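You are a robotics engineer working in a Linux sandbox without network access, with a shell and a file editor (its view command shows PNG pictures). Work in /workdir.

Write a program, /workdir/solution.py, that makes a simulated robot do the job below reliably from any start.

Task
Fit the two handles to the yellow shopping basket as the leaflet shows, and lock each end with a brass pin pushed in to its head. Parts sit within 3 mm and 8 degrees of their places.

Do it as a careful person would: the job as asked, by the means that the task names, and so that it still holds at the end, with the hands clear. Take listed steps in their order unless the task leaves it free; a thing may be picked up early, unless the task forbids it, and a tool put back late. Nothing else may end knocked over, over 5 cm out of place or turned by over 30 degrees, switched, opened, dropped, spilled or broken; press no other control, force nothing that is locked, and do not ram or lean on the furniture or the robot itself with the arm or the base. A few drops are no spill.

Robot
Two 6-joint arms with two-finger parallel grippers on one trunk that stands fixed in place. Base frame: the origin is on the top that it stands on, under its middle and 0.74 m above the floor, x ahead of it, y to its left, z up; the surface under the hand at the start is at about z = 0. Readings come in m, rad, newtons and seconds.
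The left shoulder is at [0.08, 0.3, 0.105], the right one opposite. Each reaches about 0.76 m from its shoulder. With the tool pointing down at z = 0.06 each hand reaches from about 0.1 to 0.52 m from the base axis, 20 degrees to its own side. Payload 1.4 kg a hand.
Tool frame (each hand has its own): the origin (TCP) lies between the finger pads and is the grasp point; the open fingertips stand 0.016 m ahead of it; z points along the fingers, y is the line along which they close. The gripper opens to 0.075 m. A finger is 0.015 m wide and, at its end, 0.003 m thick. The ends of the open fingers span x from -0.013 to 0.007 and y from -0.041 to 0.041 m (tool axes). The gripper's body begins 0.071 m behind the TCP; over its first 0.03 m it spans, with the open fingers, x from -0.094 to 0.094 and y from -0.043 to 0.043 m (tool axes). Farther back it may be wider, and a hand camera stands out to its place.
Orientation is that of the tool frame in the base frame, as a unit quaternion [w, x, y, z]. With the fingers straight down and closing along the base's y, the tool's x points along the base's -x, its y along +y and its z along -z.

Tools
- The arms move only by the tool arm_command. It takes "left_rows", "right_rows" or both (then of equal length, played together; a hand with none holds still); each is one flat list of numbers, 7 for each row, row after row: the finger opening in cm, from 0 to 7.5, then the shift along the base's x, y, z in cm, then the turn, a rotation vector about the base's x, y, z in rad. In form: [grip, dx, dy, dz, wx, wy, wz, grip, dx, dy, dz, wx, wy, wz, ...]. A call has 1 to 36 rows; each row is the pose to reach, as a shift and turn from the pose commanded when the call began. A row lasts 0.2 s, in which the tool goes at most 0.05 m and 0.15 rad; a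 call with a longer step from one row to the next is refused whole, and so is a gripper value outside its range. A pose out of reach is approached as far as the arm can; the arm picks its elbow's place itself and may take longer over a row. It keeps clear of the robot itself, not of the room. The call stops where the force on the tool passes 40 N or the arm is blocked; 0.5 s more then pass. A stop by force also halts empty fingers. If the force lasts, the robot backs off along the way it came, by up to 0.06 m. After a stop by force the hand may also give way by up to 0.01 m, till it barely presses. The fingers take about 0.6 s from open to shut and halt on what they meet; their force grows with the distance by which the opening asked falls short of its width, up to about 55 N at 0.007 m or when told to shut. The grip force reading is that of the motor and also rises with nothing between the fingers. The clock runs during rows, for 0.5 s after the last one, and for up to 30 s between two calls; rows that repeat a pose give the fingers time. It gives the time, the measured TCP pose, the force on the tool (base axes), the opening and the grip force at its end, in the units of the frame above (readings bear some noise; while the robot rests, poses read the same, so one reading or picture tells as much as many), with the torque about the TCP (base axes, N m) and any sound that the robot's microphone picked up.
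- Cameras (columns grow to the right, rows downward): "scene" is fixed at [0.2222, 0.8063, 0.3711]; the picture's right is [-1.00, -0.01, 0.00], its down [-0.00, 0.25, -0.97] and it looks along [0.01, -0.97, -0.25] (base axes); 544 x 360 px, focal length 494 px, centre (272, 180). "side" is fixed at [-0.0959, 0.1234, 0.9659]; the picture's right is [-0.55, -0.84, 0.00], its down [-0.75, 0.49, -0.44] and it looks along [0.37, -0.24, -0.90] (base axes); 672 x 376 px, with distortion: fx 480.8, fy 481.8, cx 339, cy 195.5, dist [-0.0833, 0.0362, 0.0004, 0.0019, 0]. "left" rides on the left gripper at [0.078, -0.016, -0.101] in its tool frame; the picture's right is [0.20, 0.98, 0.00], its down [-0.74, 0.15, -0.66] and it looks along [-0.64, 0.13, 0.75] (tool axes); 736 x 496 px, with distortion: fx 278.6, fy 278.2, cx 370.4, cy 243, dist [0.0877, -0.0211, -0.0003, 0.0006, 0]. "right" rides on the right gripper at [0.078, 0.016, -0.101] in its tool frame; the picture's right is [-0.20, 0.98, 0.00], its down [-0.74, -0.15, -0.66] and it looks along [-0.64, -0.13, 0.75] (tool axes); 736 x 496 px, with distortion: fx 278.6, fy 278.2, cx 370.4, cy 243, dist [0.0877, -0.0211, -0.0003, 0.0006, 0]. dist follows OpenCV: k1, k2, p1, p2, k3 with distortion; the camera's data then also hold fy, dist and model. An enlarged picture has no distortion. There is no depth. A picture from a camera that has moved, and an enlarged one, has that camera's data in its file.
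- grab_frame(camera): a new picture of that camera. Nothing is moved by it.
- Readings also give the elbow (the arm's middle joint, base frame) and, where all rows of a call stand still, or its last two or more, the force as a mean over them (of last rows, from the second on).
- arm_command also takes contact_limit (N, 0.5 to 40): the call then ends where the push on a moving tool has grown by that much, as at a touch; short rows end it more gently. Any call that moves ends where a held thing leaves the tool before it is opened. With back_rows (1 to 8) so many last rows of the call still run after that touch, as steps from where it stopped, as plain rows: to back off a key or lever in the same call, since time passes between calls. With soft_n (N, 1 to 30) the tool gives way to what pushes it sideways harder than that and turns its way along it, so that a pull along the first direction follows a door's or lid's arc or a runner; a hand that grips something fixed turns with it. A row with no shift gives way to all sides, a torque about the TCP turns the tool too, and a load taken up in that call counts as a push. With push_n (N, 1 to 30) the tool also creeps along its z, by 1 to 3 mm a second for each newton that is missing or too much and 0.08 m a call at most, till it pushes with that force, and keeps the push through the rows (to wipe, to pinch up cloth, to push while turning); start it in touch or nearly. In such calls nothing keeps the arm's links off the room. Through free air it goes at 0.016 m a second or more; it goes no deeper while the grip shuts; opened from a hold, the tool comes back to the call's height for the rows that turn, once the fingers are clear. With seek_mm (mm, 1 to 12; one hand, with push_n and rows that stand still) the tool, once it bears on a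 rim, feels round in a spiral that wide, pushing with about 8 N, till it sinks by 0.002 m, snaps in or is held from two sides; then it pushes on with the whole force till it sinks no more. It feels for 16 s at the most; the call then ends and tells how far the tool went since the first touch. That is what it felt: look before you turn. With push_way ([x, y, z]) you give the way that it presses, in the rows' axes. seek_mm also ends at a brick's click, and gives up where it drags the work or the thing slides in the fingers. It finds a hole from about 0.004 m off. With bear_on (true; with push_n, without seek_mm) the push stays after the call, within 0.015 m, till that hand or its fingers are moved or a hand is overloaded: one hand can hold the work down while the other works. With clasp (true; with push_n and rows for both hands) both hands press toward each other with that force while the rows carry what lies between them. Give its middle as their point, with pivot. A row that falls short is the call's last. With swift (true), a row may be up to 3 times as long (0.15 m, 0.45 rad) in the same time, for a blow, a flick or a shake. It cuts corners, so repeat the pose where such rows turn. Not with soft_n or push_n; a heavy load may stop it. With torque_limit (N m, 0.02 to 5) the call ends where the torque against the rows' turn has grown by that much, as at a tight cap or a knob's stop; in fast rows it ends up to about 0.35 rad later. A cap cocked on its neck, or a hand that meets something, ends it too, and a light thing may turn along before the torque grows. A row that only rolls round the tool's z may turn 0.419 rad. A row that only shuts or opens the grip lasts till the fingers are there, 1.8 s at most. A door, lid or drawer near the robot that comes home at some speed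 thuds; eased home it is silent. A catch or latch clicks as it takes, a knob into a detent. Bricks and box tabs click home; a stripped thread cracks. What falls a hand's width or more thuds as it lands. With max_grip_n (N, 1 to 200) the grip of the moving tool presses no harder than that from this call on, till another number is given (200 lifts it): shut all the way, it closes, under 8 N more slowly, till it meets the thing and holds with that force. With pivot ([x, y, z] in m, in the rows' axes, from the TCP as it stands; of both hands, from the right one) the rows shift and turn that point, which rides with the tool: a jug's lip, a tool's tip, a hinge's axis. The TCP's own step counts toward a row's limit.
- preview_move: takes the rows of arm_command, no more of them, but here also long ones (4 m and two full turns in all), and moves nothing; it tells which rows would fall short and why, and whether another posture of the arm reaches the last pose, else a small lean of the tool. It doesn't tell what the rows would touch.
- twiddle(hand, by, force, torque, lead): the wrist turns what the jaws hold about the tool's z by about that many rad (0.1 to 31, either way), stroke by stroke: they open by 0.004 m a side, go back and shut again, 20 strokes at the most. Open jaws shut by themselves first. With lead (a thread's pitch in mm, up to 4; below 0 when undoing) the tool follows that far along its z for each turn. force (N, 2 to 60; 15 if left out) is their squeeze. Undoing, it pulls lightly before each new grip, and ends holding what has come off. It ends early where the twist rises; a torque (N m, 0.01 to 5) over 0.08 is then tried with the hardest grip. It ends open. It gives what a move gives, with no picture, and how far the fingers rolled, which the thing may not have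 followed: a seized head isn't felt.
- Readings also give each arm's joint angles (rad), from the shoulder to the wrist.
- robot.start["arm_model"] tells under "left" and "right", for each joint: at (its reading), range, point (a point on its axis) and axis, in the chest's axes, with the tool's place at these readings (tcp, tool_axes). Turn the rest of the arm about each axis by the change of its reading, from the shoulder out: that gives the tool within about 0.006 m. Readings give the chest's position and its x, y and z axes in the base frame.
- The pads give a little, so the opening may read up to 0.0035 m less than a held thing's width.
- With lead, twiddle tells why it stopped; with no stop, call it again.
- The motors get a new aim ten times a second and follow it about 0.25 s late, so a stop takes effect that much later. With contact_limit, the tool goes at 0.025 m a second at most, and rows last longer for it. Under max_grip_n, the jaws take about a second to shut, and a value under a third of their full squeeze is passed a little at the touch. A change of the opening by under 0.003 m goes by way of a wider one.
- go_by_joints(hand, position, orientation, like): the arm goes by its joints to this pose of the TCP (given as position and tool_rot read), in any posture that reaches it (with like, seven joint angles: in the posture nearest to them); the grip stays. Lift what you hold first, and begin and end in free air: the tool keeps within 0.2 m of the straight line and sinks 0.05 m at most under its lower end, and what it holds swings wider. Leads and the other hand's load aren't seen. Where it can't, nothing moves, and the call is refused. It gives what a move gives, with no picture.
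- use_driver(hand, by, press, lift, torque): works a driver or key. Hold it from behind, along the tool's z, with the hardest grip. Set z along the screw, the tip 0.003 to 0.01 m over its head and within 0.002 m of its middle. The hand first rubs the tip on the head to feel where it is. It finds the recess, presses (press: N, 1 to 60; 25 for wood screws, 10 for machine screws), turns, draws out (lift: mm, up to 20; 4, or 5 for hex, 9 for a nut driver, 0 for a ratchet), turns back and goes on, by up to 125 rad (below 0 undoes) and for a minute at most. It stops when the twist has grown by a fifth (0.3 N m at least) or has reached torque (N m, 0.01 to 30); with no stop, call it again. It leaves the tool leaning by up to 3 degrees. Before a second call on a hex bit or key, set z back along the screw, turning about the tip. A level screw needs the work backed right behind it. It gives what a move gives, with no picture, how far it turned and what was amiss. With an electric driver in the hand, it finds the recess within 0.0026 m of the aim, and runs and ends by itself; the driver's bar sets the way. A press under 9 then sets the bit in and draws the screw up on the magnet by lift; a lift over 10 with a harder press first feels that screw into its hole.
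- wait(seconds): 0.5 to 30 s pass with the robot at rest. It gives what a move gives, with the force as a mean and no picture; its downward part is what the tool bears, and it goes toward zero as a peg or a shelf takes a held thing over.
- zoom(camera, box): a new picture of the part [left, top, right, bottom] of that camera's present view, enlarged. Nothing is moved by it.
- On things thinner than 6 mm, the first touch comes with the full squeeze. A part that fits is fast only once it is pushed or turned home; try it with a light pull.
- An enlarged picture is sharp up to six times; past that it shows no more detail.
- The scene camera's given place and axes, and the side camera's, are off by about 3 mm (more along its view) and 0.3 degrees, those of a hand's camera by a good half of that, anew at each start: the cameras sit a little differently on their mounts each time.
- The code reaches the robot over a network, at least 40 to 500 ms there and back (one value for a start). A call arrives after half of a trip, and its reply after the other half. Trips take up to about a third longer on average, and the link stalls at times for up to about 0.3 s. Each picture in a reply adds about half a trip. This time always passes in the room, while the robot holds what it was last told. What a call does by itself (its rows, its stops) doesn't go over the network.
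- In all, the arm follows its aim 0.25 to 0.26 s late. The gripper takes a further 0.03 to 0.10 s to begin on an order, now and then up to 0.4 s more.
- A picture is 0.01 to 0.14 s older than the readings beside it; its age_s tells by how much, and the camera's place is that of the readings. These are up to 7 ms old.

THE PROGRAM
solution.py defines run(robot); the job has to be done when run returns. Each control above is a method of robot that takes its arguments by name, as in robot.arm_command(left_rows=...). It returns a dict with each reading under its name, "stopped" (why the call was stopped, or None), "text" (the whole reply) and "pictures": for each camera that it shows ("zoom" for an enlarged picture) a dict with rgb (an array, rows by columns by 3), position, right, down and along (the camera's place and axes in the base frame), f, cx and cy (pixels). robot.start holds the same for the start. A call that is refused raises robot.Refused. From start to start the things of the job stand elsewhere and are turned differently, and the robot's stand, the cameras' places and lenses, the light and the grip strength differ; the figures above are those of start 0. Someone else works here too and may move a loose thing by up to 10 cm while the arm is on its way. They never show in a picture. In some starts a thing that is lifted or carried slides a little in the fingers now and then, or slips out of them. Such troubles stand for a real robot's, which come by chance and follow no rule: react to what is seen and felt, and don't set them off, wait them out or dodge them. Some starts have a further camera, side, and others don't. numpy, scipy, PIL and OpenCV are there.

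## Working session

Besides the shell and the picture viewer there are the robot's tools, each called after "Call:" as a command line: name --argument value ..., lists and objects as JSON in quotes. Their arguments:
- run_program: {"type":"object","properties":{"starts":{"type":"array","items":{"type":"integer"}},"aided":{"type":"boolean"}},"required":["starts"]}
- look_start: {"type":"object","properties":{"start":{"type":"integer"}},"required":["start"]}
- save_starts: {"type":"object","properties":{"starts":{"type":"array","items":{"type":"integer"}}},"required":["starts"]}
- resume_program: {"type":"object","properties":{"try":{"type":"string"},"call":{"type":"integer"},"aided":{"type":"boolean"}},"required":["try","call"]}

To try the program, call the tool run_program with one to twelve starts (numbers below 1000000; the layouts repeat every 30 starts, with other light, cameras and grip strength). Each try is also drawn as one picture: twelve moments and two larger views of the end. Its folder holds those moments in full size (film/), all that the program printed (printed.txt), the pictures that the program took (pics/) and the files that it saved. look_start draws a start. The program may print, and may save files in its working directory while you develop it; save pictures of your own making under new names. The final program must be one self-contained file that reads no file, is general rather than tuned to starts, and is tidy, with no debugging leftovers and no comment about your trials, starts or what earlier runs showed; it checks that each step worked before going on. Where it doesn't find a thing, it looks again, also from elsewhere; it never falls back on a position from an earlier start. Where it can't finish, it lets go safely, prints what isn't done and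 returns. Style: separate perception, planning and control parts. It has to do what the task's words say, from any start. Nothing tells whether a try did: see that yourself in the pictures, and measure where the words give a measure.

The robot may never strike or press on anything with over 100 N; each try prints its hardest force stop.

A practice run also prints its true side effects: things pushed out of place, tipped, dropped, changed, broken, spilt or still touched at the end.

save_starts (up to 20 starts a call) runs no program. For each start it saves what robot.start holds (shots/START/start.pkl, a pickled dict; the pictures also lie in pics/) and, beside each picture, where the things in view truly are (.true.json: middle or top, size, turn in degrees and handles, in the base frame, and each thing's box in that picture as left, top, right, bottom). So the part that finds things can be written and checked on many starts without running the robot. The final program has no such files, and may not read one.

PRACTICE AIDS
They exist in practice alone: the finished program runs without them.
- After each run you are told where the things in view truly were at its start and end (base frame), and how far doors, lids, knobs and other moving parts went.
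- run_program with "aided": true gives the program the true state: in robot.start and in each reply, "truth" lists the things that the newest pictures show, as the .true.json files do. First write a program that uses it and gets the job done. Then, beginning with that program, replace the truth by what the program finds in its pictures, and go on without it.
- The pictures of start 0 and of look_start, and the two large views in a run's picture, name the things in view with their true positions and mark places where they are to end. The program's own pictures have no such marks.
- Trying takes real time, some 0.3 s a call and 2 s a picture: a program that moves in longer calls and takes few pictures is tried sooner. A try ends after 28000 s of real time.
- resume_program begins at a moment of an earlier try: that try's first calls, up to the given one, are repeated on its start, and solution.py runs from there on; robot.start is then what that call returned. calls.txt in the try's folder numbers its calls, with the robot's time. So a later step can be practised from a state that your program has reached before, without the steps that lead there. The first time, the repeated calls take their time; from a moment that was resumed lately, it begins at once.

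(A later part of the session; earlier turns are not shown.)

Call:
run_program --starts '[0,1,3,7,8,9,10,12,15,21,22,23]' --aided true

```text
start 0: the program ran to its end; ended at 105 s after 54 calls; force stops 0; side effects: none; picture: runs/019_start0/film.png
truly, at the start (base frame, m): shopping basket middle [0.208, -0.104, 0.055], turned -78.0 degrees; basket handle middle [0.216, 0.07, 0.065], turned -69.0 degrees; brass pin middle [0.333, 0.098, 0.006], turned 71.0 degrees; brass pin middle [0.373, -0.026, 0.006], turned -106.0 degrees; basket handle middle [0.309, -0.286, 0.065], turned -83.0 degrees; brass pin middle [0.187, -0.28, 0.006], turned 163.0 degrees; brass pin middle [0.365, -0.089, 0.006], turned 143.0 degrees; wing nut middle [0.325, 0.32, 0.01], turned -70.0 degrees; wing nut middle [0.325, 0.245, 0.01], turned -20.0 degrees; handle holder middle [0.312, -0.31, 0.012], turned -83.0 degrees; brass spacer middle [0.265, 0.275, 0.011], turned -90.0 degrees; brass spacer middle [0.265, 0.325, 0.011], turned -90.0 degrees; strap guide middle [0.265, 0.22, 0.017], turned -90.0 degrees; roller middle [0.2, 0.305, 0.011], turned -90.0 degrees; roller middle [0.2, 0.235, 0.011], turned -90.0 degrees; cover plate middle [0.376, 0.51, 0.017], turned -90.0 degrees
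truly, at the end (base frame, m): shopping basket middle [0.208, -0.104, 0.055], turned -78.0 degrees; basket handle middle [0.216, 0.07, 0.065], turned -69.0 degrees; brass pin middle [0.333, 0.098, 0.006], turned 71.0 degrees; brass pin middle [0.373, -0.026, 0.006], turned -106.0 degrees; basket handle middle [0.309, -0.286, 0.065], turned -83.0 degrees; brass pin middle [0.187, -0.28, 0.006], turned 163.0 degrees; brass pin middle [0.365, -0.089, 0.006], turned 143.0 degrees; brass spacer middle [0.265, 0.325, 0.011], turned -90.0 degrees; handle holder middle [0.312, -0.31, 0.012], turned -83.0 degrees; brass spacer middle [0.265, 0.275, 0.011], turned -90.0 degrees; wing nut middle [0.325, 0.32, 0.01], turned -70.0 degrees; roller middle [0.2, 0.305, 0.011], turned -90.0 degrees; strap guide middle [0.265, 0.22, 0.017], turned -90.0 degrees; wing nut middle [0.325, 0.245, 0.01], turned -20.0 degrees; roller middle [0.2, 0.235, 0.011], turned -90.0 degrees; straightener base middle [0.26, 0.523, 0.03], turned -90.0 degrees
4 10s look left 0.90 134 chi 7.4 [ 200.8 -109.9    0.     0.     0.    11.6]
6 20s look left 0.93 280 chi 1.8 [ 202.9 -110.6    0.     0.     0.    11.9]
8 24s look left 0.98 365 chi 4.0 [ 201.4 -108.2    0.     0.     0.    11.4]
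11 33s look right 0.97 255 chi 29.5 [ 197.7 -105.9    0.     0.     0.    10.9]
13 36s look right 0.95 273 chi 1.2 [ 197.4 -105.8    0.     0.     0.    10.8]
15 41s look right 0.98 329 chi 16.9 [ 197.  -105.     0.     0.     0.    10.7]
18 50s look left 1.00 50 chi 13.2 [ 195.3 -105.6    0.     0.     0.    11.2]
18 50s sweep 270 558 [0.219 0.245 0.424]
24 54s sweep 113 474 [0.204 0.225 0.312]
27 57s look left 0.99 251 chi 1.9 [ 195.2 -106.3    0.     0.     0.    11.2]
27 57s sweep 78 415 [0.258 0.255 0.409]
30 60s sweep 55 374 [0.272 0.225 0.342]
32 63s look left 0.89 81 chi 0.6 [ 195.2 -106.3    0.     0.     0.    11.3]
32 63s sweep 33 349 [0.158 0.082 0.435]
36 70s sweep 28 328 [0.152 0.468 0.31 ]
39 79s sweep 186 188 [ 0.181 -0.187  0.361]
42 82s look right 0.94 107 chi 8.0 [ 192.5 -108.6    0.     0.     0.    10.9]
42 82s sweep 95 116 [ 0.204 -0.206  0.407]
45 90s sweep 53 77 [ 0.299 -0.361  0.328]
48 93s look right 0.98 197 chi 8.4 [ 192.4 -108.2    0.     0.     0.    10.9]
48 93s sweep 29 55 [ 0.283 -0.302  0.348]
52 101s look right 0.88 98 chi 12.7 [ 192.1 -106.6    0.     0.     0.    10.8]
52 101s sweep 20 41 [ 0.02  -0.097  0.52 ]
real 188 s cpu 17 calls 54 sim 104.8 began 02:48:06

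start 1: the program ran to its end; ended at 124 s after 51 calls; force stops 0; side effects: none; picture: runs/019_start1/film.png
truly, at the start (base frame, m): shopping basket middle [0.372, 0.046, 0.055], turned -92.0 degrees; basket handle middle [0.275, 0.198, 0.065], turned -95.0 degrees; brass pin middle [0.155, 0.083, 0.006], turned 69.0 degrees; brass pin middle [0.167, 0.196, 0.006], turned -95.0 degrees; basket handle middle [0.254, -0.106, 0.065], turned -87.0 degrees; brass pin middle [0.214, 0.029, 0.006], turned 148.0 degrees; brass pin middle [0.369, -0.145, 0.006], turned 77.0 degrees; wing nut middle [0.325, 0.395, 0.01], turned -20.0 degrees; handle holder middle [0.278, 0.223, 0.012], turned -95.0 degrees; strap guide middle [0.265, 0.37, 0.017], turned -90.0 degrees; brass spacer middle [0.265, 0.425, 0.011], turned -90.0 degrees; wing nut middle [0.325, 0.47, 0.01], turned -70.0 degrees; roller middle [0.2, 0.385, 0.011], turned -90.0 degrees; leaflet middle [0.607, 0.173, 0.133], turned -91.0 degrees; handle holder middle [0.255, -0.131, 0.012], turned -87.0 degrees; brass spacer middle [0.265, 0.475, 0.011], turned -90.0 degrees
truly, at the end (base frame, m): shopping basket middle [0.372, 0.046, 0.055], turned -92.0 degrees; basket handle middle [0.275, 0.198, 0.065], turned -95.0 degrees; brass pin middle [0.155, 0.083, 0.006], turned 69.0 degrees; brass pin middle [0.167, 0.196, 0.006], turned -95.0 degrees; basket handle middle [0.254, -0.106, 0.065], turned -87.0 degrees; brass pin middle [0.214, 0.029, 0.006], turned 148.0 degrees; brass pin middle [0.369, -0.145, 0.006], turned 77.0 degrees; strap guide middle [0.265, 0.37, 0.017], turned -90.0 degrees; roller middle [0.2, 0.385, 0.011], turned -90.0 degrees; brass spacer middle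 [0.265, 0.425, 0.011], turned -90.0 degrees; wing nut middle [0.325, 0.395, 0.01], turned -20.0 degrees; handle holder middle [0.278, 0.223, 0.012], turned -95.0 degrees; roller middle [0.2, 0.455, 0.011], turned -90.0 degrees; brass spacer middle [0.265, 0.475, 0.011], turned -90.0 degrees; wing nut middle [0.325, 0.47, 0.01], turned -70.0 degrees; handle holder middle [0.255, -0.131, 0.012], turned -87.0 degrees
 0.    0.    0.   -1.7]
   [call 9 arm_command None {'head pan, tilt': [-0.192, 0.96]} ]
   [call 10 arm_command None {'head pan, tilt': [-0.192, 0.96]} ]
11 33s look right 0.97 281 chi 4.6 [381.9  46.2   0.    0.    0.   -1.5]
   [call 12 arm_command None {'head pan, tilt': [-0.192, 0.96]} ]
13 36s look right 0.97 267 chi 0.4 [382.   46.2   0.    0.    0.   -1.4]
   [call 14 arm_command None {'head pan, tilt': [-0.192, 0.96]} ]
15 40s look right 0.96 206 chi 1.6 [382.3  46.7   0.    0.    0.   -1.4]
   [call 16 arm_command None {'head pan, tilt': [-0.192, 0.96]} ]
   [call 17 arm_command None {'head pan, tilt': [-0.192, 0.96]} ]
18 50s look left 0.95 263 chi 10.7 [382.   47.2   0.    0.    0.   -1.4]
18 50s sweep 207 602 [0.222 0.244 0.418]
   [call 24 arm_command None {'head pan, tilt': [-0.192, 0.96]} ]
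25 55s sweep 113 517 [0.207 0.226 0.312]
   [call 26 arm_command None {'head pan, tilt': [-0.192, 0.96]} ]
27 58s look left 0.90 193 chi 21.4 [382.2  47.9   0.    0.    0.   -1.5]
27 58s sweep 82 456 [0.023 0.156 0.447]
   [call 29 arm_command None {'head pan, tilt': [-0.192, 0.96]} ]
30 64s sweep 52 417 [0.154 0.467 0.307]
   [call 31 arm_command None {'head pan, tilt': [-0.192, 0.96]} ]
   [call 32 arm_command None {'head pan, tilt': [-0.192, 0.96]} ]
33 71s look left 0.93 161 chi 1.9 [382.   47.9   0.    0.    0.   -1.4]
33 71s sweep 38 389 [0.132 0.024 0.453]
   [call 35 arm_command None {'head pan, tilt': [-0.192, 0.96]} ]
36 74s look left 0.82 165 chi 1.2 [382.1  48.    0.    0.    0.   -1.5]
36 74s sweep 25 370 [0.317 0.067 0.424]
   [call 38 arm_command None {'head pan, tilt': [-0.192, 0.96]} ]
   [call 39 arm_command None {'head pan, tilt': [-0.192, 0.96]} ]
40 94s sweep 211 212 [ 0.206 -0.208  0.406]
   [call 41 arm_command None {'head pan, tilt': [-0.192, 0.96]} ]
42 96s sweep 95 141 [ 0.209 -0.258  0.359]
   [call 43 arm_command None {'head pan, tilt': [-0.192, 0.96]} ]
44 99s look right 0.98 124 chi 1.6 [381.6  47.4   0.    0.    0.   -1.6]
44 99s sweep 68 89 [ 0.3   -0.272  0.411]
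   [call 45 arm_command None {'head pan, tilt': [-0.192, 0.96]} ]
46 103s sweep 28 69 [ 0.087 -0.169  0.377]
   [call 47 arm_command None {'head pan, tilt': [-0.192, 0.96]} ]
   [call 48 arm_command None {'head pan, tilt': [-0.192, 0.96]} ]
49 117s sweep 20 54 [ 0.302 -0.358  0.328]
   [call 50 arm_command None {'head pan, tilt': [-0.192, 0.96]} ]
   [call 51 arm_command None {'head pan, tilt': [-0.192, 0.96]} ]
real 203 s cpu 32 calls 51 sim 123.5 began 02:48:23

start 3: the program ran to its end; ended at 118 s after 57 calls; force stops 0; side effects: none; picture: runs/019_start3/film.png
truly, at the start (base frame, m): shopping basket middle [0.294, 0.01, 0.055], turned -91.0 degrees; basket handle middle [0.223, 0.222, 0.065], turned -93.0 degrees; brass pin middle [0.162, -0.002, 0.006], turned -169.0 degrees; basket handle middle [0.325, -0.198, 0.065], turned -103.0 degrees; brass pin middle [0.065, -0.164, 0.006], turned 54.0 degrees; brass pin middle [0.318, -0.125, 0.006], turned -160.0 degrees; wing nut middle [0.325, 0.345, 0.01], turned -20.0 degrees; handle holder middle [0.32, -0.223, 0.012], turned -103.0 degrees; strap guide middle [0.265, 0.32, 0.017], turned -90.0 degrees; wing nut middle [0.325, 0.42, 0.01], turned -70.0 degrees; brass spacer middle [0.265, 0.375, 0.011], turned -90.0 degrees; handle holder middle [0.225, 0.247, 0.012], turned -93.0 degrees; brass spacer middle [0.265, 0.425, 0.011], turned -90.0 degrees; roller middle [0.2, 0.335, 0.011], turned -90.0 degrees; roller middle [0.2, 0.405, 0.011], turned -90.0 degrees; leaflet middle [0.566, 0.03, 0.133], turned -104.0 degrees
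truly, at the end (base frame, m): shopping basket middle [0.294, 0.01, 0.055], turned -91.0 degrees; basket handle middle [0.223, 0.222, 0.065], turned -93.0 degrees; brass pin middle [0.162, -0.002, 0.006], turned -169.0 degrees; basket handle middle [0.325, -0.198, 0.065], turned -103.0 degrees; brass pin middle [0.065, -0.164, 0.006], turned 54.0 degrees; brass pin middle [0.318, -0.125, 0.006], turned -160.0 degrees; strap guide middle [0.265, 0.32, 0.017], turned -90.0 degrees; brass spacer middle [0.265, 0.375, 0.011], turned -90.0 degrees; wing nut middle [0.325, 0.345, 0.01], turned -20.0 degrees; roller middle [0.2, 0.335, 0.011], turned -90.0 degrees; brass spacer middle [0.265, 0.425, 0.011], turned -90.0 degrees; handle holder middle [0.32, -0.223, 0.012], turned -103.0 degrees; handle holder middle [0.225, 0.247, 0.012], turned -93.0 degrees; wing nut middle [0.325, 0.42, 0.01], turned -70.0 degrees; roller middle [0.2, 0.405, 0.011], turned -90.0 degrees; cover plate middle [0.376, 0.61, 0.017], turned -90.0 degrees
4 10s look left 0.91 171 chi 9.6 [286.7   3.1   0.    0.    0.   -1.8]
6 20s look left 0.99 308 chi 28.9 [283.7   1.7   0.    0.    0.   -1.9]
8 24s look left 0.98 317 chi 18.0 [282.9  -0.7   0.    0.    0.   -2.4]
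11 32s look right 0.97 182 chi 8.6 [287.5   5.6   0.    0.    0.   -1.6]
13 36s look right 0.96 218 chi 17.2 [287.7   6.5   0.    0.    0.   -1.5]
16 42s look right 0.95 219 chi 3.4 [288.2   7.2   0.    0.    0.   -1.5]
19 52s look left 0.99 171 chi 10.6 [286.7   7.6   0.    0.    0.   -1.2]
19 52s sweep 222 597 [0.409 0.332 0.423]
25 56s sweep 120 507 [0.206 0.182 0.338]
28 60s look left 0.96 346 chi 4.0 [286.6   7.6   0.    0.    0.   -1.2]
28 60s sweep 81 446 [0.256 0.255 0.406]
32 68s sweep 43 414 [0.15  0.468 0.308]
35 75s look left 0.93 212 chi 20.0 [285.9   8.    0.    0.    0.   -1. ]
35 75s sweep 38 385 [0.136 0.027 0.451]
40 78s look left 0.95 169 chi 15.4 [286.    7.2   0.    0.    0.   -1. ]
40 78s sweep 24 367 [ 0.196 -0.096  0.426]
45 88s sweep 212 208 [ 0.204 -0.209  0.407]
48 90s sweep 96 136 [ 0.212 -0.256  0.362]
50 93s look right 0.96 252 chi 9.5 [284.8   6.7   0.    0.    0.   -1.2]
50 93s sweep 74 81 [ 0.301 -0.276  0.414]
52 96s sweep 27 61 [ 0.085 -0.169  0.379]
55 112s sweep 20 46 [ 0.301 -0.359  0.328]
real 189 s cpu 24 calls 57 sim 117.7 began 02:47:44

start 7: the program ran to its end; ended at 104 s after 57 calls; force stops 0; side effects: none; picture: runs/019_start7/film.png
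truly, at the start (base frame, m): shopping basket middle [0.332, -0.052, 0.055], turned 84.0 degrees; basket handle middle [0.216, 0.095, 0.065], turned -87.0 degrees; brass pin middle [0.043, 0.146, 0.006], turned -19.0 degrees; brass pin middle [0.384, 0.179, 0.006], turned -118.0 degrees; basket handle middle [0.26, -0.215, 0.065], turned -90.0 degrees; brass pin middle [0.247, -0.364, 0.006], turned 139.0 degrees; brass pin middle [0.484, -0.251, 0.006], turned 55.0 degrees; wing nut middle [0.325, 0.295, 0.01], turned -20.0 degrees; wing nut middle [0.325, 0.37, 0.01], turned -70.0 degrees; strap guide middle [0.265, 0.27, 0.017], turned -90.0 degrees; brass spacer middle [0.265, 0.325, 0.011], turned -90.0 degrees; brass spacer middle [0.265, 0.375, 0.011], turned -90.0 degrees; handle holder middle [0.26, -0.24, 0.012], turned -90.0 degrees; roller middle [0.2, 0.285, 0.011], turned -90.0 degrees; roller middle [0.2, 0.355, 0.011], turned -90.0 degrees; handle holder middle [0.215, 0.12, 0.012], turned -87.0 degrees
truly, at the end (base frame, m): shopping basket middle [0.332, -0.052, 0.055], turned 84.0 degrees; basket handle middle [0.216, 0.095, 0.065], turned -87.0 degrees; brass pin middle [0.043, 0.146, 0.006], turned -19.0 degrees; brass pin middle [0.384, 0.179, 0.006], turned -118.0 degrees; basket handle middle [0.26, -0.215, 0.065], turned -90.0 degrees; brass pin middle [0.247, -0.364, 0.006], turned 139.0 degrees; strap guide middle [0.265, 0.27, 0.017], turned -90.0 degrees; brass spacer middle [0.265, 0.325, 0.011], turned -90.0 degrees; brass spacer middle [0.265, 0.375, 0.011], turned -90.0 degrees; wing nut middle [0.325, 0.295, 0.01], turned -20.0 degrees; wing nut middle [0.325, 0.37, 0.01], turned -70.0 degrees; roller middle [0.2, 0.355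, 0.011], turned -90.0 degrees; roller middle [0.2, 0.285, 0.011], turned -90.0 degrees; handle holder middle [0.26, -0.24, 0.012], turned -90.0 degrees; handle holder middle [0.215, 0.12, 0.012], turned -87.0 degrees; cover plate middle [0.376, 0.56, 0.017], turned -90.0 degrees
4 10s look left 0.94 166 chi 4.3 [330.2 -55.7   0.    0.    0.  174.3]
6 20s look left 0.93 315 chi 2.0 [323.7 -57.6   0.    0.    0.  173.6]
8 23s look left 0.94 321 chi 2.0 [321.6 -56.9   0.    0.    0.  173.4]
11 32s look right 0.98 268 chi 2.8 [330.8 -50.7   0.    0.    0.  174.8]
13 35s look right 0.97 283 chi 8.0 [333.2 -47.7   0.    0.    0.  175.1]
15 39s look right 0.92 220 chi 3.2 [334.2 -46.4   0.    0.    0.  175.2]
18 48s look left 0.99 184 chi 9.7 [332.2 -45.9   0.    0.    0.  175.6]
18 48s sweep 243 578 [0.22  0.245 0.421]
25 52s sweep 112 494 [0.208 0.225 0.312]
28 55s look left 0.98 287 chi 2.8 [331.8 -45.8   0.    0.    0.  175.6]
28 55s sweep 75 438 [0.256 0.256 0.408]
30 57s sweep 57 396 [0.271 0.229 0.342]
34 65s sweep 32 372 [0.151 0.466 0.307]
37 72s look left 0.95 316 chi 0.8 [331.8 -45.7   0.    0.    0.  175.7]
37 72s sweep 24 353 [0.276 0.183 0.463]
40 82s sweep 209 197 [ 0.207 -0.209  0.407]
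44 92s sweep 95 125 [ 0.209 -0.257  0.361]
47 95s look right 0.92 286 chi 7.9 [331.2 -45.2   0.    0.    0.  175.6]
47 95s sweep 66 76 [ 0.3   -0.277  0.413]
52 98s sweep 26 56 [ 0.264 -0.195  0.384]
54 101s look right 0.93 232 chi 1.5 [331.2 -45.2   0.    0.    0.  175.5]
54 101s sweep 15 46 [ 0.177 -0.143  0.443]
real 194 s cpu 25 calls 57 sim 104.4 began 02:48:30

start 8: the program ran to its end; ended at 149 s after 67 calls; force stops 0; side effects: none; picture: runs/019_start8/film.png
truly, at the start (base frame, m): shopping basket middle [0.267, 0.088, 0.055], turned -92.0 degrees; basket handle middle [0.226, 0.291, 0.065], turned -85.0 degrees; brass pin middle [0.149, 0.216, 0.006], turned -119.0 degrees; brass pin middle [0.26, 0.224, 0.006], turned -3.0 degrees; basket handle middle [0.14, -0.067, 0.065], turned -82.0 degrees; brass pin middle [0.407, -0.071, 0.006], turned 12.0 degrees; leaflet middle [0.558, 0.173, 0.133], turned -95.0 degrees; handle holder middle [0.224, 0.316, 0.012], turned -85.0 degrees; wing nut middle [0.275, 0.445, 0.01], turned -20.0 degrees; strap guide middle [0.215, 0.42, 0.017], turned -90.0 degrees; brass spacer middle [0.215, 0.475, 0.011], turned -90.0 degrees; wing nut middle [0.275, 0.52, 0.01], turned -70.0 degrees; roller middle [0.15, 0.435, 0.011], turned -90.0 degrees; brass spacer middle [0.215, 0.525, 0.011], turned -90.0 degrees; roller middle [0.15, 0.505, 0.011], turned -90.0 degrees; handle holder middle [0.144, -0.092, 0.012], turned -82.0 degrees
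truly, at the end (base frame, m): shopping basket middle [0.267, 0.088, 0.055], turned -92.0 degrees; basket handle middle [0.226, 0.291, 0.065], turned -85.0 degrees; brass pin middle [0.149, 0.216, 0.006], turned -119.0 degrees; brass pin middle [0.26, 0.224, 0.006], turned -3.0 degrees; basket handle middle [0.14, -0.067, 0.065], turned -82.0 degrees; brass pin middle [0.407, -0.071, 0.006], turned 12.0 degrees; handle holder middle [0.224, 0.316, 0.012], turned -85.0 degrees; strap guide middle [0.215, 0.42, 0.017], turned -90.0 degrees; wing nut middle [0.275, 0.445, 0.01], turned -20.0 degrees; brass spacer middle [0.215, 0.475, 0.011], turned -90.0 degrees; roller middle [0.15, 0.435, 0.011], turned -90.0 degrees; wing nut middle [0.275, 0.52, 0.01], turned -70.0 degrees; brass spacer middle [0.215, 0.525, 0.011], turned -90.0 degrees; roller middle [0.15, 0.505, 0.011], turned -90.0 degrees; leaflet middle [0.558, 0.173, 0.133], turned -95.0 degrees; handle holder middle [0.144, -0.092, 0.012], turned -82.0 degrees
8 34s look left 0.91 278 chi 2.4 [259.8  72.2   0.    0.    0.   -6.9]
10 44s look left 0.98 313 chi 7.0 [259.6  79.    0.    0.    0.   -5.4]
12 50s look left 0.91 181 chi 6.6 [265.7  83.4   0.    0.    0.   -3.5]
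15 59s look right 0.89 159 chi 7.3 [265.8  85.1   0.    0.    0.   -3.5]
17 63s look right 0.86 186 chi 10.2 [264.5  84.6   0.    0.    0.   -3.8]
20 70s look right 0.87 238 chi 5.9 [264.3  83.3   0.    0.    0.   -3.8]
23 81s sweep 191 618 [0.207 0.475 0.401]
30 91s look left 0.87 224 chi 10.0 [263.   83.6   0.    0.    0.   -3.6]
30 91s sweep 132 519 [0.279 0.185 0.462]
35 96s look left 0.99 96 chi 4.0 [262.6  83.3   0.    0.    0.   -3.5]
35 96s sweep 68 468 [0.315 0.155 0.395]
41 102s look left 0.91 139 chi 5.4 [262.6  82.7   0.    0.    0.   -3.5]
41 102s sweep 57 425 [0.137 0.023 0.452]
49 112s sweep 51 387 [0.203 0.501 0.323]
53 120s look left 0.91 158 chi 1.7 [262.8  82.4   0.    0.    0.   -3.5]
53 120s sweep 29 365 [0.321 0.069 0.42 ]
58 131s sweep 208 209 [ 0.207 -0.208  0.409]
60 134s sweep 95 137 [ 0.211 -0.255  0.362]
62 138s look right 0.99 162 chi 2.8 [262.6  82.2   0.    0.    0.   -3.5]
62 138s sweep 73 83 [ 0.299 -0.274  0.412]
64 141s sweep 26 63 [ 0.266 -0.195  0.386]
66 144s look right 0.95 116 chi 6.0 [262.9  82.5   0.    0.    0.   -3.4]
66 144s sweep 18 51 [ 0.176 -0.143  0.443]
real 229 s cpu 32 calls 67 sim 148.4 began 02:48:29

start 9: the program ran to its end; ended at 141 s after 60 calls; force stops 0; side effects: none; picture: runs/019_start9/film.png
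truly, at the start (base frame, m): shopping basket middle [0.326, -0.049, 0.055], turned 73.0 degrees; basket handle middle [0.3, 0.175, 0.065], turned -91.0 degrees; brass pin middle [0.158, 0.151, 0.006], turned -139.0 degrees; brass pin middle [0.378, 0.108, 0.006], turned -99.0 degrees; basket handle middle [0.368, -0.256, 0.065], turned -114.0 degrees; brass pin middle [0.31, -0.189, 0.006], turned -103.0 degrees; handle holder middle [0.358, -0.278, 0.012], turned -114.0 degrees; wing nut middle [0.325, 0.295, 0.01], turned -20.0 degrees; wing nut middle [0.325, 0.37, 0.01], turned -70.0 degrees; strap guide middle [0.265, 0.27, 0.017], turned -90.0 degrees; brass spacer middle [0.265, 0.325, 0.011], turned -90.0 degrees; handle holder middle [0.3, 0.2, 0.012], turned -91.0 degrees; brass spacer middle [0.265, 0.375, 0.011], turned -90.0 degrees; roller middle [0.2, 0.285, 0.011], turned -90.0 degrees; roller middle [0.2, 0.355, 0.011], turned -90.0 degrees; cover plate middle [0.376, 0.56, 0.017], turned -90.0 degrees
truly, at the end (base frame, m): shopping basket middle [0.326, -0.049, 0.055], turned 73.0 degrees; basket handle middle [0.3, 0.175, 0.065], turned -91.0 degrees; brass pin middle [0.158, 0.151, 0.006], turned -139.0 degrees; brass pin middle [0.378, 0.108, 0.006], turned -99.0 degrees; basket handle middle [0.368, -0.256, 0.065], turned -114.0 degrees; brass pin middle [0.222, -0.216, 0.006], turned 169.0 degrees; brass pin middle [0.31, -0.189, 0.006], turned -103.0 degrees; strap guide middle [0.265, 0.27, 0.017], turned -90.0 degrees; brass spacer middle [0.265, 0.325, 0.011], turned -90.0 degrees; brass spacer middle [0.265, 0.375, 0.011], turned -90.0 degrees; wing nut middle [0.325, 0.295, 0.01], turned -20.0 degrees; wing nut middle [0.325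, 0.37, 0.01], turned -70.0 degrees; roller middle [0.2, 0.355, 0.011], turned -90.0 degrees; roller middle [0.2, 0.285, 0.011], turned -90.0 degrees; handle holder middle [0.358, -0.278, 0.012], turned -114.0 degrees; handle holder middle [0.3, 0.2, 0.012], turned -91.0 degrees
8 32s look left 0.97 300 chi 0.6 [322.7 -50.2   0.    0.    0.  162.4]
11 45s look left 0.97 400 chi 3.1 [330.5 -49.1   0.    0.    0.  163.8]
13 49s look left 0.97 210 chi 2.8 [329.3 -49.5   0.    0.    0.  163.7]
16 57s look right 0.99 258 chi 1.2 [331.2 -48.8   0.    0.    0.  164. ]
18 60s look right 0.97 305 chi 1.1 [331.  -49.    0.    0.    0.  163.9]
21 67s look right 0.91 176 chi 2.7 [330.  -49.2   0.    0.    0.  163.8]
24 78s look left 0.98 180 chi 5.1 [328.5 -47.1   0.    0.    0.  164. ]
24 78s sweep 245 575 [0.219 0.248 0.419]
30 83s sweep 110 492 [0.211 0.226 0.314]
32 86s look left 0.98 262 chi 1.5 [328.4 -47.    0.    0.    0.  164. ]
32 86s sweep 75 436 [0.258 0.258 0.405]
35 89s sweep 57 394 [0.271 0.23  0.341]
38 98s sweep 33 369 [0.152 0.465 0.307]
41 105s look left 0.95 332 chi 1.0 [328.4 -47.1   0.    0.    0.  164. ]
41 105s sweep 25 350 [0.322 0.071 0.423]
47 116s sweep 207 195 [ 0.207 -0.211  0.405]
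51 127s sweep 95 123 [ 0.209 -0.259  0.36 ]
54 130s look right 0.93 284 chi 1.8 [328.1 -47.2   0.    0.    0.  163.9]
54 130s sweep 64 75 [ 0.301 -0.275  0.408]
57 134s sweep 26 56 [ 0.263 -0.196  0.383]
59 137s look right 0.96 257 chi 1.8 [327.9 -47.3   0.    0.    0.  163.9]
59 137s sweep 15 46 [ 0.178 -0.144  0.442]
real 248 s cpu 38 calls 60 sim 141.1 began 02:47:42

start 10: the program ran to its end; ended at 138 s after 57 calls; force stops 0; side effects: none; picture: runs/019_start10/film.png
truly, at the start (base frame, m): shopping basket middle [0.197, -0.026, 0.055], turned 4.0 degrees; basket handle middle [0.26, 0.135, 0.065], turned -90.0 degrees; brass pin middle [0.361, 0.285, 0.006], turned 13.0 degrees; basket handle middle [0.236, -0.25, 0.065], turned -87.0 degrees; brass pin middle [0.199, -0.186, 0.006], turned 89.0 degrees; brass pin middle [0.302, -0.335, 0.005], turned 98.0 degrees; wing nut middle [0.325, 0.295, 0.01], turned -20.0 degrees; wing nut middle [0.325, 0.37, 0.01], turned -70.0 degrees; strap guide middle [0.265, 0.27, 0.017], turned -90.0 degrees; brass spacer middle [0.265, 0.325, 0.011], turned -90.0 degrees; brass spacer middle [0.265, 0.375, 0.011], turned -90.0 degrees; handle holder middle [0.238, -0.275, 0.012], turned -87.0 degrees; handle holder middle [0.26, 0.16, 0.012], turned -90.0 degrees; roller middle [0.2, 0.285, 0.011], turned -90.0 degrees; roller middle [0.2, 0.355, 0.011], turned -90.0 degrees; cover plate middle [0.376, 0.56, 0.017], turned -90.0 degrees
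truly, at the end (base frame, m): shopping basket middle [0.197, -0.026, 0.055], turned 4.0 degrees; basket handle middle [0.26, 0.135, 0.065], turned -90.0 degrees; brass pin middle [0.069, 0.061, 0.006], turned -169.0 degrees; brass pin middle [0.361, 0.285, 0.006], turned 13.0 degrees; basket handle middle [0.236, -0.25, 0.065], turned -87.0 degrees; brass pin middle [0.199, -0.186, 0.006], turned 89.0 degrees; brass pin middle [0.302, -0.335, 0.005], turned 98.0 degrees; strap guide middle [0.265, 0.27, 0.017], turned -90.0 degrees; brass spacer middle [0.265, 0.325, 0.011], turned -90.0 degrees; handle holder middle [0.238, -0.275, 0.012], turned -87.0 degrees; brass spacer middle [0.265, 0.375, 0.011], turned -90.0 degrees; wing nut middle [0.325, 0.295, 0.01], turned -20.0 degrees; wing nut middle [0.325, 0.37, 0.01], turned -70.0 degrees; roller middle [0.2, 0.355, 0.011], turned -90.0 degrees; roller middle [0.2, 0.285, 0.011], turned -90.0 degrees; handle holder middle [0.26, 0.16, 0.012], turned -90.0 degrees
6 21s look left 0.97 248 chi 1.2 [205.6 -23.6   0.    0.    0.   95.9]
8 33s look left 0.98 371 chi 7.2 [198.7 -28.1   0.    0.    0.   94.6]
10 38s look left 0.93 192 chi 5.4 [196.1 -26.9   0.    0.    0.   94.2]
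14 49s look right 0.92 234 chi 14.4 [208.6 -23.3   0.    0.    0.   96.4]
16 54s look right 0.96 347 chi 4.6 [209.  -19.9   0.    0.    0.   96.6]
18 57s look right 0.94 321 chi 5.1 [208.6 -18.6   0.    0.    0.   96.6]
21 67s look left 0.99 160 chi 16.0 [206.9 -18.6   0.    0.    0.   96.9]
21 67s sweep 243 576 [0.219 0.249 0.424]
28 72s sweep 111 493 [0.209 0.228 0.311]
30 75s look left 0.96 250 chi 2.1 [207.  -18.9   0.    0.    0.   96.9]
30 75s sweep 70 440 [0.188 0.14  0.414]
33 82s sweep 63 393 [0.153 0.466 0.309]
35 86s look left 0.96 177 chi 5.6 [207.1 -19.2   0.    0.    0.   96.8]
35 86s sweep 35 367 [0.214 0.176 0.327]
38 96s look left 0.95 244 chi 2.6 [207.  -19.4   0.    0.    0.   96.8]
38 96s sweep 24 349 [0.048 0.097 0.48 ]
43 106s sweep 203 197 [ 0.206 -0.208  0.404]
47 116s sweep 95 126 [ 0.208 -0.258  0.36 ]
49 119s look right 0.94 207 chi 11.4 [206.6 -18.    0.    0.    0.   96.7]
49 119s sweep 65 77 [ 0.304 -0.272  0.409]
52 123s sweep 26 58 [ 0.176 -0.204  0.351]
55 131s sweep 19 44 [ 0.301 -0.359  0.326]
real 234 s cpu 32 calls 57 sim 137.5 began 02:48:06

start 12: the program ran to its end; ended at 108 s after 59 calls; force stops 0; side effects: none; picture: runs/019_start12/film.png
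truly, at the start (base frame, m): shopping basket middle [0.272, -0.024, 0.055], turned -83.0 degrees; basket handle middle [0.353, 0.168, 0.065], turned -96.0 degrees; brass pin middle [0.104, 0.002, 0.006], turned -180.0 degrees; brass pin middle [0.374, 0.142, 0.022], turned 174.0 degrees; basket handle middle [0.263, -0.223, 0.065], turned -93.0 degrees; brass pin middle [0.321, -0.16, 0.006], turned -134.0 degrees; brass pin middle [0.245, -0.34, 0.006], turned 48.0 degrees; wing nut middle [0.325, 0.295, 0.01], turned -20.0 degrees; wing nut middle [0.325, 0.37, 0.01], turned -70.0 degrees; handle holder middle [0.356, 0.192, 0.012], turned -96.0 degrees; strap guide middle [0.265, 0.27, 0.017], turned -90.0 degrees; handle holder middle [0.261, -0.248, 0.012], turned -93.0 degrees; roller middle [0.2, 0.285, 0.011], turned -90.0 degrees; cover plate middle [0.376, 0.56, 0.017], turned -90.0 degrees; plate rest middle [0.375, 0.56, 0.007], turned -90.0 degrees; leaflet middle [0.562, 0.02, 0.133], turned -94.0 degrees
truly, at the end (base frame, m): shopping basket middle [0.272, -0.024, 0.055], turned -83.0 degrees; basket handle middle [0.353, 0.168, 0.065], turned -96.0 degrees; brass pin middle [0.104, 0.002, 0.006], turned -180.0 degrees; brass pin middle [0.374, 0.142, 0.022], turned 174.0 degrees; basket handle middle [0.263, -0.223, 0.065], turned -93.0 degrees; brass pin middle [0.321, -0.16, 0.006], turned -134.0 degrees; brass pin middle [0.245, -0.34, 0.006], turned 48.0 degrees; strap guide middle [0.265, 0.27, 0.017], turned -90.0 degrees; brass spacer middle [0.265, 0.375, 0.011], turned -90.0 degrees; handle holder middle [0.261, -0.248, 0.012], turned -93.0 degrees; roller middle [0.2, 0.355, 0.011], turned -90.0 degrees; wing nut middle [0.325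, 0.295, 0.01], turned -20.0 degrees; roller middle [0.2, 0.285, 0.011], turned -90.0 degrees; wing nut middle [0.325, 0.37, 0.01], turned -70.0 degrees; handle holder middle [0.356, 0.192, 0.012], turned -96.0 degrees; straightener base middle [0.26, 0.572, 0.03], turned -90.0 degrees
4 10s look left 0.95 184 chi 3.8 [274.6 -24.8   0.    0.    0.    6.4]
6 20s look left 0.98 231 chi 2.4 [277.8 -25.1   0.    0.    0.    7.1]
8 24s look left 0.95 274 chi 3.8 [278.2 -25.1   0.    0.    0.    7.1]
11 32s look right 0.98 222 chi 2.0 [279.6 -23.6   0.    0.    0.    7.3]
13 35s look right 0.96 344 chi 9.3 [281.5 -21.6   0.    0.    0.    7.6]
15 41s look right 0.96 358 chi 6.4 [280.7 -21.8   0.    0.    0.    7.4]
18 50s look left 0.95 221 chi 9.2 [280.3 -22.    0.    0.    0.    7.5]
18 50s sweep 231 586 [0.22  0.244 0.419]
24 54s sweep 110 503 [0.208 0.224 0.313]
26 56s look left 0.94 340 chi 1.8 [280.2 -22.1   0.    0.    0.    7.5]
26 56s sweep 70 451 [0.257 0.254 0.407]
29 59s sweep 56 409 [0.274 0.228 0.341]
33 67s sweep 33 384 [0.149 0.469 0.306]
36 74s look left 0.95 203 chi 2.9 [280.2 -22.4   0.    0.    0.    7.5]
36 74s sweep 30 361 [ 0.201 -0.096  0.427]
41 83s sweep 211 203 [ 0.209 -0.21   0.408]
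45 86s sweep 95 132 [ 0.209 -0.257  0.362]
47 89s look right 0.92 324 chi 9.8 [278.3 -23.5   0.    0.    0.    7.2]
47 89s sweep 71 79 [ 0.302 -0.273  0.415]
50 92s sweep 26 60 [ 0.178 -0.205  0.353]
53 94s look right 0.96 308 chi 1.0 [278.4 -23.4   0.    0.    0.    7.2]
53 94s sweep 17 50 [ 0.179 -0.143  0.444]
57 102s sweep 17 37 [ 0.301 -0.359  0.327]
real 172 s cpu 15 calls 59 sim 108.3 began 02:47:40

start 15: the program ran to its end; ended at 110 s after 58 calls; force stops 0; side effects: none; picture: runs/019_start15/film.png
truly, at the start (base frame, m): shopping basket middle [0.356, -0.139, 0.055], turned -46.0 degrees; basket handle middle [0.239, 0.047, 0.065], turned -91.0 degrees; brass pin middle [0.102, 0.054, 0.006], turned 84.0 degrees; brass pin middle [0.386, 0.048, 0.006], turned 149.0 degrees; basket handle middle [0.241, -0.324, 0.065], turned -97.0 degrees; brass pin middle [0.314, -0.485, 0.006], turned -4.0 degrees; brass pin middle [0.444, -0.386, 0.006], turned 97.0 degrees; wing nut middle [0.325, 0.27, 0.01], turned -70.0 degrees; wing nut middle [0.325, 0.195, 0.01], turned -20.0 degrees; brass spacer middle [0.265, 0.275, 0.011], turned -90.0 degrees; brass spacer middle [0.265, 0.225, 0.011], turned -90.0 degrees; cover plate middle [0.376, 0.46, 0.017], turned -90.0 degrees; plate rest middle [0.375, 0.46, 0.007], turned -90.0 degrees; handle holder middle [0.238, -0.349, 0.012], turned -97.0 degrees; strap guide middle [0.265, 0.17, 0.017], turned -90.0 degrees; roller middle [0.2, 0.255, 0.011], turned -90.0 degrees
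truly, at the end (base frame, m): shopping basket middle [0.356, -0.139, 0.055], turned -46.0 degrees; basket handle middle [0.239, 0.047, 0.065], turned -91.0 degrees; brass pin middle [0.102, 0.054, 0.006], turned 84.0 degrees; brass pin middle [0.386, 0.048, 0.006], turned 149.0 degrees; basket handle middle [0.241, -0.324, 0.065], turned -97.0 degrees; brass pin middle [0.314, -0.485, 0.006], turned -4.0 degrees; brass pin middle [0.444, -0.386, 0.006], turned 97.0 degrees; handle holder middle [0.238, -0.349, 0.012], turned -97.0 degrees; brass spacer middle [0.265, 0.275, 0.011], turned -90.0 degrees; wing nut middle [0.325, 0.27, 0.01], turned -70.0 degrees; brass spacer middle [0.265, 0.225, 0.011], turned -90.0 degrees; roller middle [0.2, 0.255, 0.011], turned -90.0 degrees; straightener base middle [0.26, 0.472, 0.03], turned -90.0 degrees; strap guide middle [0.265, 0.17, 0.017], turned -90.0 degrees; wing nut middle [0.325, 0.195, 0.01], turned -20.0 degrees; cover plate middle [0.376, 0.46, 0.017], turned -90.0 degrees
4 10s look left 0.90 145 chi 0.4 [ 355.9 -139.     0.     0.     0.    44.4]
6 20s look left 0.98 220 chi 5.2 [ 351.  -140.6    0.     0.     0.    43.7]
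8 23s look left 0.98 366 chi 5.1 [ 353.4 -140.4    0.     0.     0.    44. ]
11 31s look right 0.98 224 chi 5.4 [ 358.  -138.5    0.     0.     0.    44.6]
13 34s look right 0.98 258 chi 7.2 [ 360.8 -137.2    0.     0.     0.    44.8]
15 39s look right 0.96 334 chi 3.5 [ 361.8 -136.5    0.     0.     0.    44.9]
18 48s sweep 269 553 [0.224 0.245 0.415]
24 51s look left 0.97 120 chi 7.6 [ 360.5 -134.1    0.     0.     0.    45.3]
24 51s sweep 111 470 [0.251 0.256 0.407]
27 55s sweep 98 397 [0.275 0.287 0.358]
29 57s sweep 52 357 [0.348 0.193 0.36 ]
31 60s look left 0.98 365 chi 0.8 [ 360.6 -134.2    0.     0.     0.    45.3]
31 60s sweep 34 332 [0.189 0.14  0.414]
35 67s sweep 25 312 [0.151 0.466 0.308]
39 78s look right 0.94 52 chi 2.5 [ 361.3 -134.2    0.     0.     0.    45.4]
39 78s sweep 186 173 [ 0.303 -0.361  0.327]
43 82s sweep 82 112 [ 0.159 -0.416  0.296]
46 90s look right 0.94 266 chi 1.6 [ 361.3 -134.4    0.     0.     0.    45.4]
46 90s sweep 54 71 [ 0.301 -0.271  0.408]
54 94s sweep 27 51 [ 0.265 -0.198  0.386]
57 106s look right 0.95 259 chi 1.8 [ 361.2 -134.6    0.     0.     0.    45.4]
57 106s sweep 15 40 [ 0.178 -0.143  0.443]
real 197 s cpu 25 calls 58 sim 109.8 began 02:48:04

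start 21: the program ran to its end; ended at 104 s after 51 calls; force stops 0; side effects: none; picture: runs/019_start21/film.png
truly, at the start (base frame, m): shopping basket middle [0.217, 0.015, 0.055], turned 110.0 degrees; basket handle middle [0.267, 0.2, 0.065], turned -85.0 degrees; brass pin middle [0.142, 0.227, 0.006], turned 50.0 degrees; brass pin middle [0.46, 0.202, 0.006], turned -175.0 degrees; basket handle middle [0.304, -0.181, 0.065], turned -93.0 degrees; brass pin middle [0.186, -0.204, 0.006], turned 20.0 degrees; brass pin middle [0.332, -0.262, 0.005], turned 86.0 degrees; wing nut middle [0.325, 0.345, 0.01], turned -20.0 degrees; strap guide middle [0.265, 0.32, 0.017], turned -90.0 degrees; handle holder middle [0.303, -0.206, 0.012], turned -93.0 degrees; wing nut middle [0.325, 0.42, 0.01], turned -70.0 degrees; handle holder middle [0.264, 0.225, 0.012], turned -85.0 degrees; brass spacer middle [0.265, 0.375, 0.011], turned -90.0 degrees; brass spacer middle [0.265, 0.425, 0.011], turned -90.0 degrees; roller middle [0.2, 0.335, 0.011], turned -90.0 degrees; leaflet middle [0.553, -0.114, 0.133], turned -102.0 degrees
truly, at the end (base frame, m): shopping basket middle [0.217, 0.015, 0.055], turned 110.0 degrees; basket handle middle [0.267, 0.2, 0.065], turned -85.0 degrees; brass pin middle [0.142, 0.227, 0.006], turned 50.0 degrees; brass pin middle [0.46, 0.202, 0.006], turned -175.0 degrees; basket handle middle [0.304, -0.181, 0.065], turned -93.0 degrees; brass pin middle [0.186, -0.204, 0.006], turned 20.0 degrees; brass pin middle [0.332, -0.262, 0.005], turned 86.0 degrees; strap guide middle [0.265, 0.32, 0.017], turned -90.0 degrees; brass spacer middle [0.265, 0.375, 0.011], turned -90.0 degrees; roller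 middle [0.2, 0.335, 0.011], turned -90.0 degrees; wing nut middle [0.325, 0.345, 0.01], turned -20.0 degrees; brass spacer middle [0.265, 0.425, 0.011], turned -90.0 degrees; roller middle [0.2, 0.405, 0.011], turned -90.0 degrees; wing nut middle [0.325, 0.42, 0.01], turned -70.0 degrees; handle holder middle [0.303, -0.206, 0.012], turned -93.0 degrees; handle holder middle [0.264, 0.225, 0.012], turned -85.0 degrees
4 10s look left 0.93 190 chi 1.2 [ 212.8    7.     0.    -0.    -0.  -162.8]
6 21s look left 0.99 271 chi 9.5 [ 231.1    6.     0.    -0.    -0.  -160.6]
9 28s look left 0.97 328 chi 4.0 [ 229.1    6.7    0.    -0.    -0.  -160.9]
12 37s look right 0.88 121 chi 11.3 [ 223.7    4.8    0.    -0.    -0.  -162. ]
14 40s look right 0.94 248 chi 5.1 [ 222.     4.3    0.    -0.    -0.  -162.3]
16 45s look right 0.87 155 chi 7.2 [ 222.6    5.1    0.    -0.    -0.  -162.3]
19 55s look left 0.98 179 chi 10.7 [ 221.9    5.2    0.    -0.    -0.  -162.1]
19 55s sweep 232 586 [0.221 0.244 0.422]
25 58s sweep 112 502 [0.209 0.223 0.314]
27 61s sweep 64 454 [0.22  0.237 0.374]
29 64s look left 0.91 228 chi 0.4 [ 221.9    5.2    0.    -0.    -0.  -162.1]
29 64s sweep 51 415 [0.159 0.083 0.434]
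32 66s look left 0.85 116 chi 0.8 [ 221.9    5.1    0.    -0.    -0.  -162.1]
32 66s sweep 36 388 [ 0.202 -0.094  0.433]
37 74s sweep 31 365 [0.152 0.467 0.309]
40 83s sweep 214 204 [ 0.205 -0.208  0.409]
42 85s sweep 94 133 [ 0.208 -0.256  0.358]
44 88s look right 0.95 236 chi 7.1 [ 220.6    5.1    0.    -0.    -0.  -162.4]
44 88s sweep 75 77 [ 0.299 -0.275  0.413]
46 91s sweep 28 56 [ 0.21  -0.144  0.342]
49 98s sweep 20 41 [ 0.303 -0.358  0.328]
real 166 s cpu 17 calls 51 sim 104.1 began 02:48:01

start 22: the program ran to its end; ended at 128 s after 54 calls; force stops 0; side effects: none; picture: runs/019_start22/film.png
truly, at the start (base frame, m): shopping basket middle [0.359, -0.049, 0.055], turned -10.0 degrees; basket handle middle [0.26, 0.135, 0.065], turned -90.0 degrees; brass pin middle [0.144, 0.208, 0.006], turned -135.0 degrees; brass pin middle [0.189, 0.002, 0.006], turned 68.0 degrees; basket handle middle [0.329, -0.216, 0.065], turned -87.0 degrees; brass pin middle [0.154, -0.08, 0.005], turned 148.0 degrees; brass pin middle [0.345, -0.381, 0.006], turned 139.0 degrees; handle holder middle [0.331, -0.241, 0.012], turned -87.0 degrees; wing nut middle [0.325, 0.295, 0.01], turned -20.0 degrees; wing nut middle [0.325, 0.37, 0.01], turned -70.0 degrees; strap guide middle [0.265, 0.27, 0.017], turned -90.0 degrees; brass spacer middle [0.265, 0.325, 0.011], turned -90.0 degrees; brass spacer middle [0.265, 0.375, 0.011], turned -90.0 degrees; handle holder middle [0.26, 0.16, 0.012], turned -90.0 degrees; roller middle [0.2, 0.285, 0.011], turned -90.0 degrees; roller middle [0.2, 0.355, 0.011], turned -90.0 degrees
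truly, at the end (base frame, m): shopping basket middle [0.359, -0.049, 0.055], turned -10.0 degrees; basket handle middle [0.26, 0.135, 0.065], turned -90.0 degrees; brass pin middle [0.144, 0.208, 0.006], turned -135.0 degrees; brass pin middle [0.189, 0.002, 0.006], turned 68.0 degrees; basket handle middle [0.329, -0.216, 0.065], turned -87.0 degrees; brass pin middle [0.154, -0.08, 0.005], turned 148.0 degrees; strap guide middle [0.265, 0.27, 0.017], turned -90.0 degrees; brass spacer middle [0.265, 0.325, 0.011], turned -90.0 degrees; brass spacer middle [0.265, 0.375, 0.011], turned -90.0 degrees; roller middle [0.2, 0.355, 0.011], turned -90.0 degrees; roller middle [0.2, 0.285, 0.011], turned -90.0 degrees; wing nut middle [0.325, 0.295, 0.01], turned -20.0 degrees; wing nut middle [0.325, 0.37, 0.01], turned -70.0 degrees; handle holder middle [0.331, -0.241, 0.012], turned -87.0 degrees; handle holder middle [0.26, 0.16, 0.012], turned -90.0 degrees; straightener base middle [0.26, 0.572, 0.03], turned -90.0 degrees
6 21s look left 0.90 219 chi 5.7 [331.4 -72.1   0.    0.    0.   73.9]
8 32s look left 0.98 231 chi 23.7 [366.6 -47.3   0.    0.    0.   79.3]
10 36s look left 0.92 289 chi 11.1 [375.  -42.8   0.    0.    0.   80.6]
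13 45s look right 0.87 209 chi 3.0 [365.8 -51.8   0.    0.    0.   79. ]
15 50s look right 0.98 282 chi 3.1 [365.  -52.4   0.    0.    0.   78.9]
17 54s look right 0.96 193 chi 1.4 [363.7 -54.1   0.    0.    0.   78.7]
20 63s look left 0.98 174 chi 7.8 [363.8 -53.7   0.    0.    0.   78.7]
20 63s sweep 245 573 [0.221 0.25  0.42 ]
27 68s sweep 110 491 [0.21  0.228 0.312]
29 71s look left 0.96 174 chi 4.2 [363.8 -53.6   0.    0.    0.   78.7]
29 71s sweep 77 433 [0.258 0.258 0.402]
32 74s sweep 56 391 [0.272 0.23  0.341]
35 82s sweep 32 367 [0.151 0.466 0.309]
38 89s look left 0.92 242 chi 3.2 [363.8 -53.9   0.    0.    0.   78.7]
38 89s sweep 29 345 [0.32 0.07 0.42]
41 99s sweep 197 197 [ 0.207 -0.211  0.407]
45 108s sweep 95 126 [ 0.214 -0.257  0.361]
47 112s look right 0.89 158 chi 2.7 [363.4 -54.4   0.    0.    0.   78.6]
47 112s sweep 63 79 [ 0.297 -0.278  0.41 ]
50 115s sweep 26 59 [ 0.267 -0.199  0.385]
53 123s look right 0.95 184 chi 1.6 [363.2 -54.6   0.    0.    0.   78.6]
53 123s sweep 20 45 [ 0.347 -0.32   0.415]
real 207 s cpu 32 calls 54 sim 127.6 began 02:48:29

start 23: the program ran to its end; ended at 129 s after 64 calls; force stops 0; side effects: none; picture: runs/019_start23/film.png
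truly, at the start (base frame, m): shopping basket middle [0.255, -0.07, 0.055], turned 2.0 degrees; basket handle middle [0.26, 0.135, 0.065], turned -90.0 degrees; brass pin middle [0.128, 0.073, 0.006], turned -115.0 degrees; brass pin middle [0.198, 0.214, 0.006], turned -91.0 degrees; basket handle middle [0.239, -0.228, 0.065], turned -91.0 degrees; wing nut middle [0.325, 0.295, 0.01], turned -20.0 degrees; wing nut middle [0.325, 0.37, 0.01], turned -70.0 degrees; strap guide middle [0.265, 0.27, 0.017], turned -90.0 degrees; brass spacer middle [0.265, 0.325, 0.011], turned -90.0 degrees; brass spacer middle [0.265, 0.375, 0.011], turned -90.0 degrees; handle holder middle [0.239, -0.253, 0.012], turned -91.0 degrees; handle holder middle [0.26, 0.16, 0.012], turned -90.0 degrees; roller middle [0.2, 0.285, 0.011], turned -90.0 degrees; roller middle [0.2, 0.355, 0.011], turned -90.0 degrees; cover plate middle [0.376, 0.56, 0.017], turned -90.0 degrees; leaflet middle [0.516, -0.038, 0.133], turned -93.0 degrees
truly, at the end (base frame, m): shopping basket middle [0.255, -0.07, 0.055], turned 2.0 degrees; basket handle middle [0.26, 0.135, 0.065], turned -90.0 degrees; brass pin middle [0.128, 0.073, 0.006], turned -115.0 degrees; brass pin middle [0.198, 0.214, 0.006], turned -91.0 degrees; basket handle middle [0.239, -0.228, 0.065], turned -91.0 degrees; strap guide middle [0.265, 0.27, 0.017], turned -90.0 degrees; brass spacer middle [0.265, 0.325, 0.011], turned -90.0 degrees; brass spacer middle [0.265, 0.375, 0.011], turned -90.0 degrees; wing nut middle [0.325, 0.295, 0.01], turned -20.0 degrees; wing nut middle [0.325, 0.37, 0.01], turned -70.0 degrees; roller middle [0.2, 0.355, 0.011], turned -90.0 degrees; roller middle [0.2, 0.285, 0.011],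 turned -90.0 degrees; handle holder middle [0.239, -0.253, 0.012], turned -91.0 degrees; handle holder middle [0.26, 0.16, 0.012], turned -90.0 degrees; cover plate middle [0.376, 0.56, 0.017], turned -90.0 degrees; straightener base middle [0.26, 0.572, 0.03], turned -90.0 degrees
10 43s look left 0.93 149 chi 1.0 [264.4 -64.4   0.    0.    0.   95. ]
12 53s look left 0.98 388 chi 6.6 [250.5 -67.9   0.    0.    0.   92.8]
15 60s look left 0.92 225 chi 3.1 [245.5 -70.7   0.    0.    0.   91.7]
19 69s look right 0.89 218 chi 5.0 [257.  -64.5   0.    0.    0.   93.6]
21 72s look right 0.98 331 chi 14.1 [258.4 -64.1   0.    0.    0.   93.7]
23 76s look right 0.91 345 chi 3.9 [258.3 -64.2   0.    0.    0.   93.7]
26 85s look left 0.96 165 chi 17.1 [256.7 -62.6   0.    0.    0.   94.1]
26 85s sweep 244 572 [0.217 0.245 0.42 ]
33 88s sweep 112 488 [0.207 0.228 0.313]
36 91s look left 0.95 241 chi 0.6 [256.6 -62.6   0.    0.    0.   94.1]
36 91s sweep 77 430 [0.255 0.255 0.404]
39 94s sweep 56 388 [0.271 0.23  0.341]
41 98s look left 0.90 260 chi 1.7 [256.5 -62.4   0.    0.    0.   94.1]
41 98s sweep 31 365 [0.191 0.143 0.413]
44 104s sweep 31 341 [0.151 0.464 0.309]
47 113s look right 0.91 58 chi 2.1 [256.6 -62.1   0.    0.    0.   94.1]
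47 113s sweep 191 198 [ 0.207 -0.208  0.406]
54 116s sweep 95 127 [ 0.211 -0.256  0.361]
57 119s look right 0.86 197 chi 3.0 [256.6 -61.9   0.    0.    0.   94.1]
57 119s sweep 70 74 [ 0.302 -0.277  0.409]
61 122s sweep 26 55 [ 0.265 -0.195  0.386]
63 125s look right 0.94 217 chi 1.5 [256.6 -61.8   0.    0.    0.   94.1]
63 125s sweep 19 41 [ 0.179 -0.145  0.443]
real 259 s cpu 41 calls 64 sim 128.6 began 02:47:40
```

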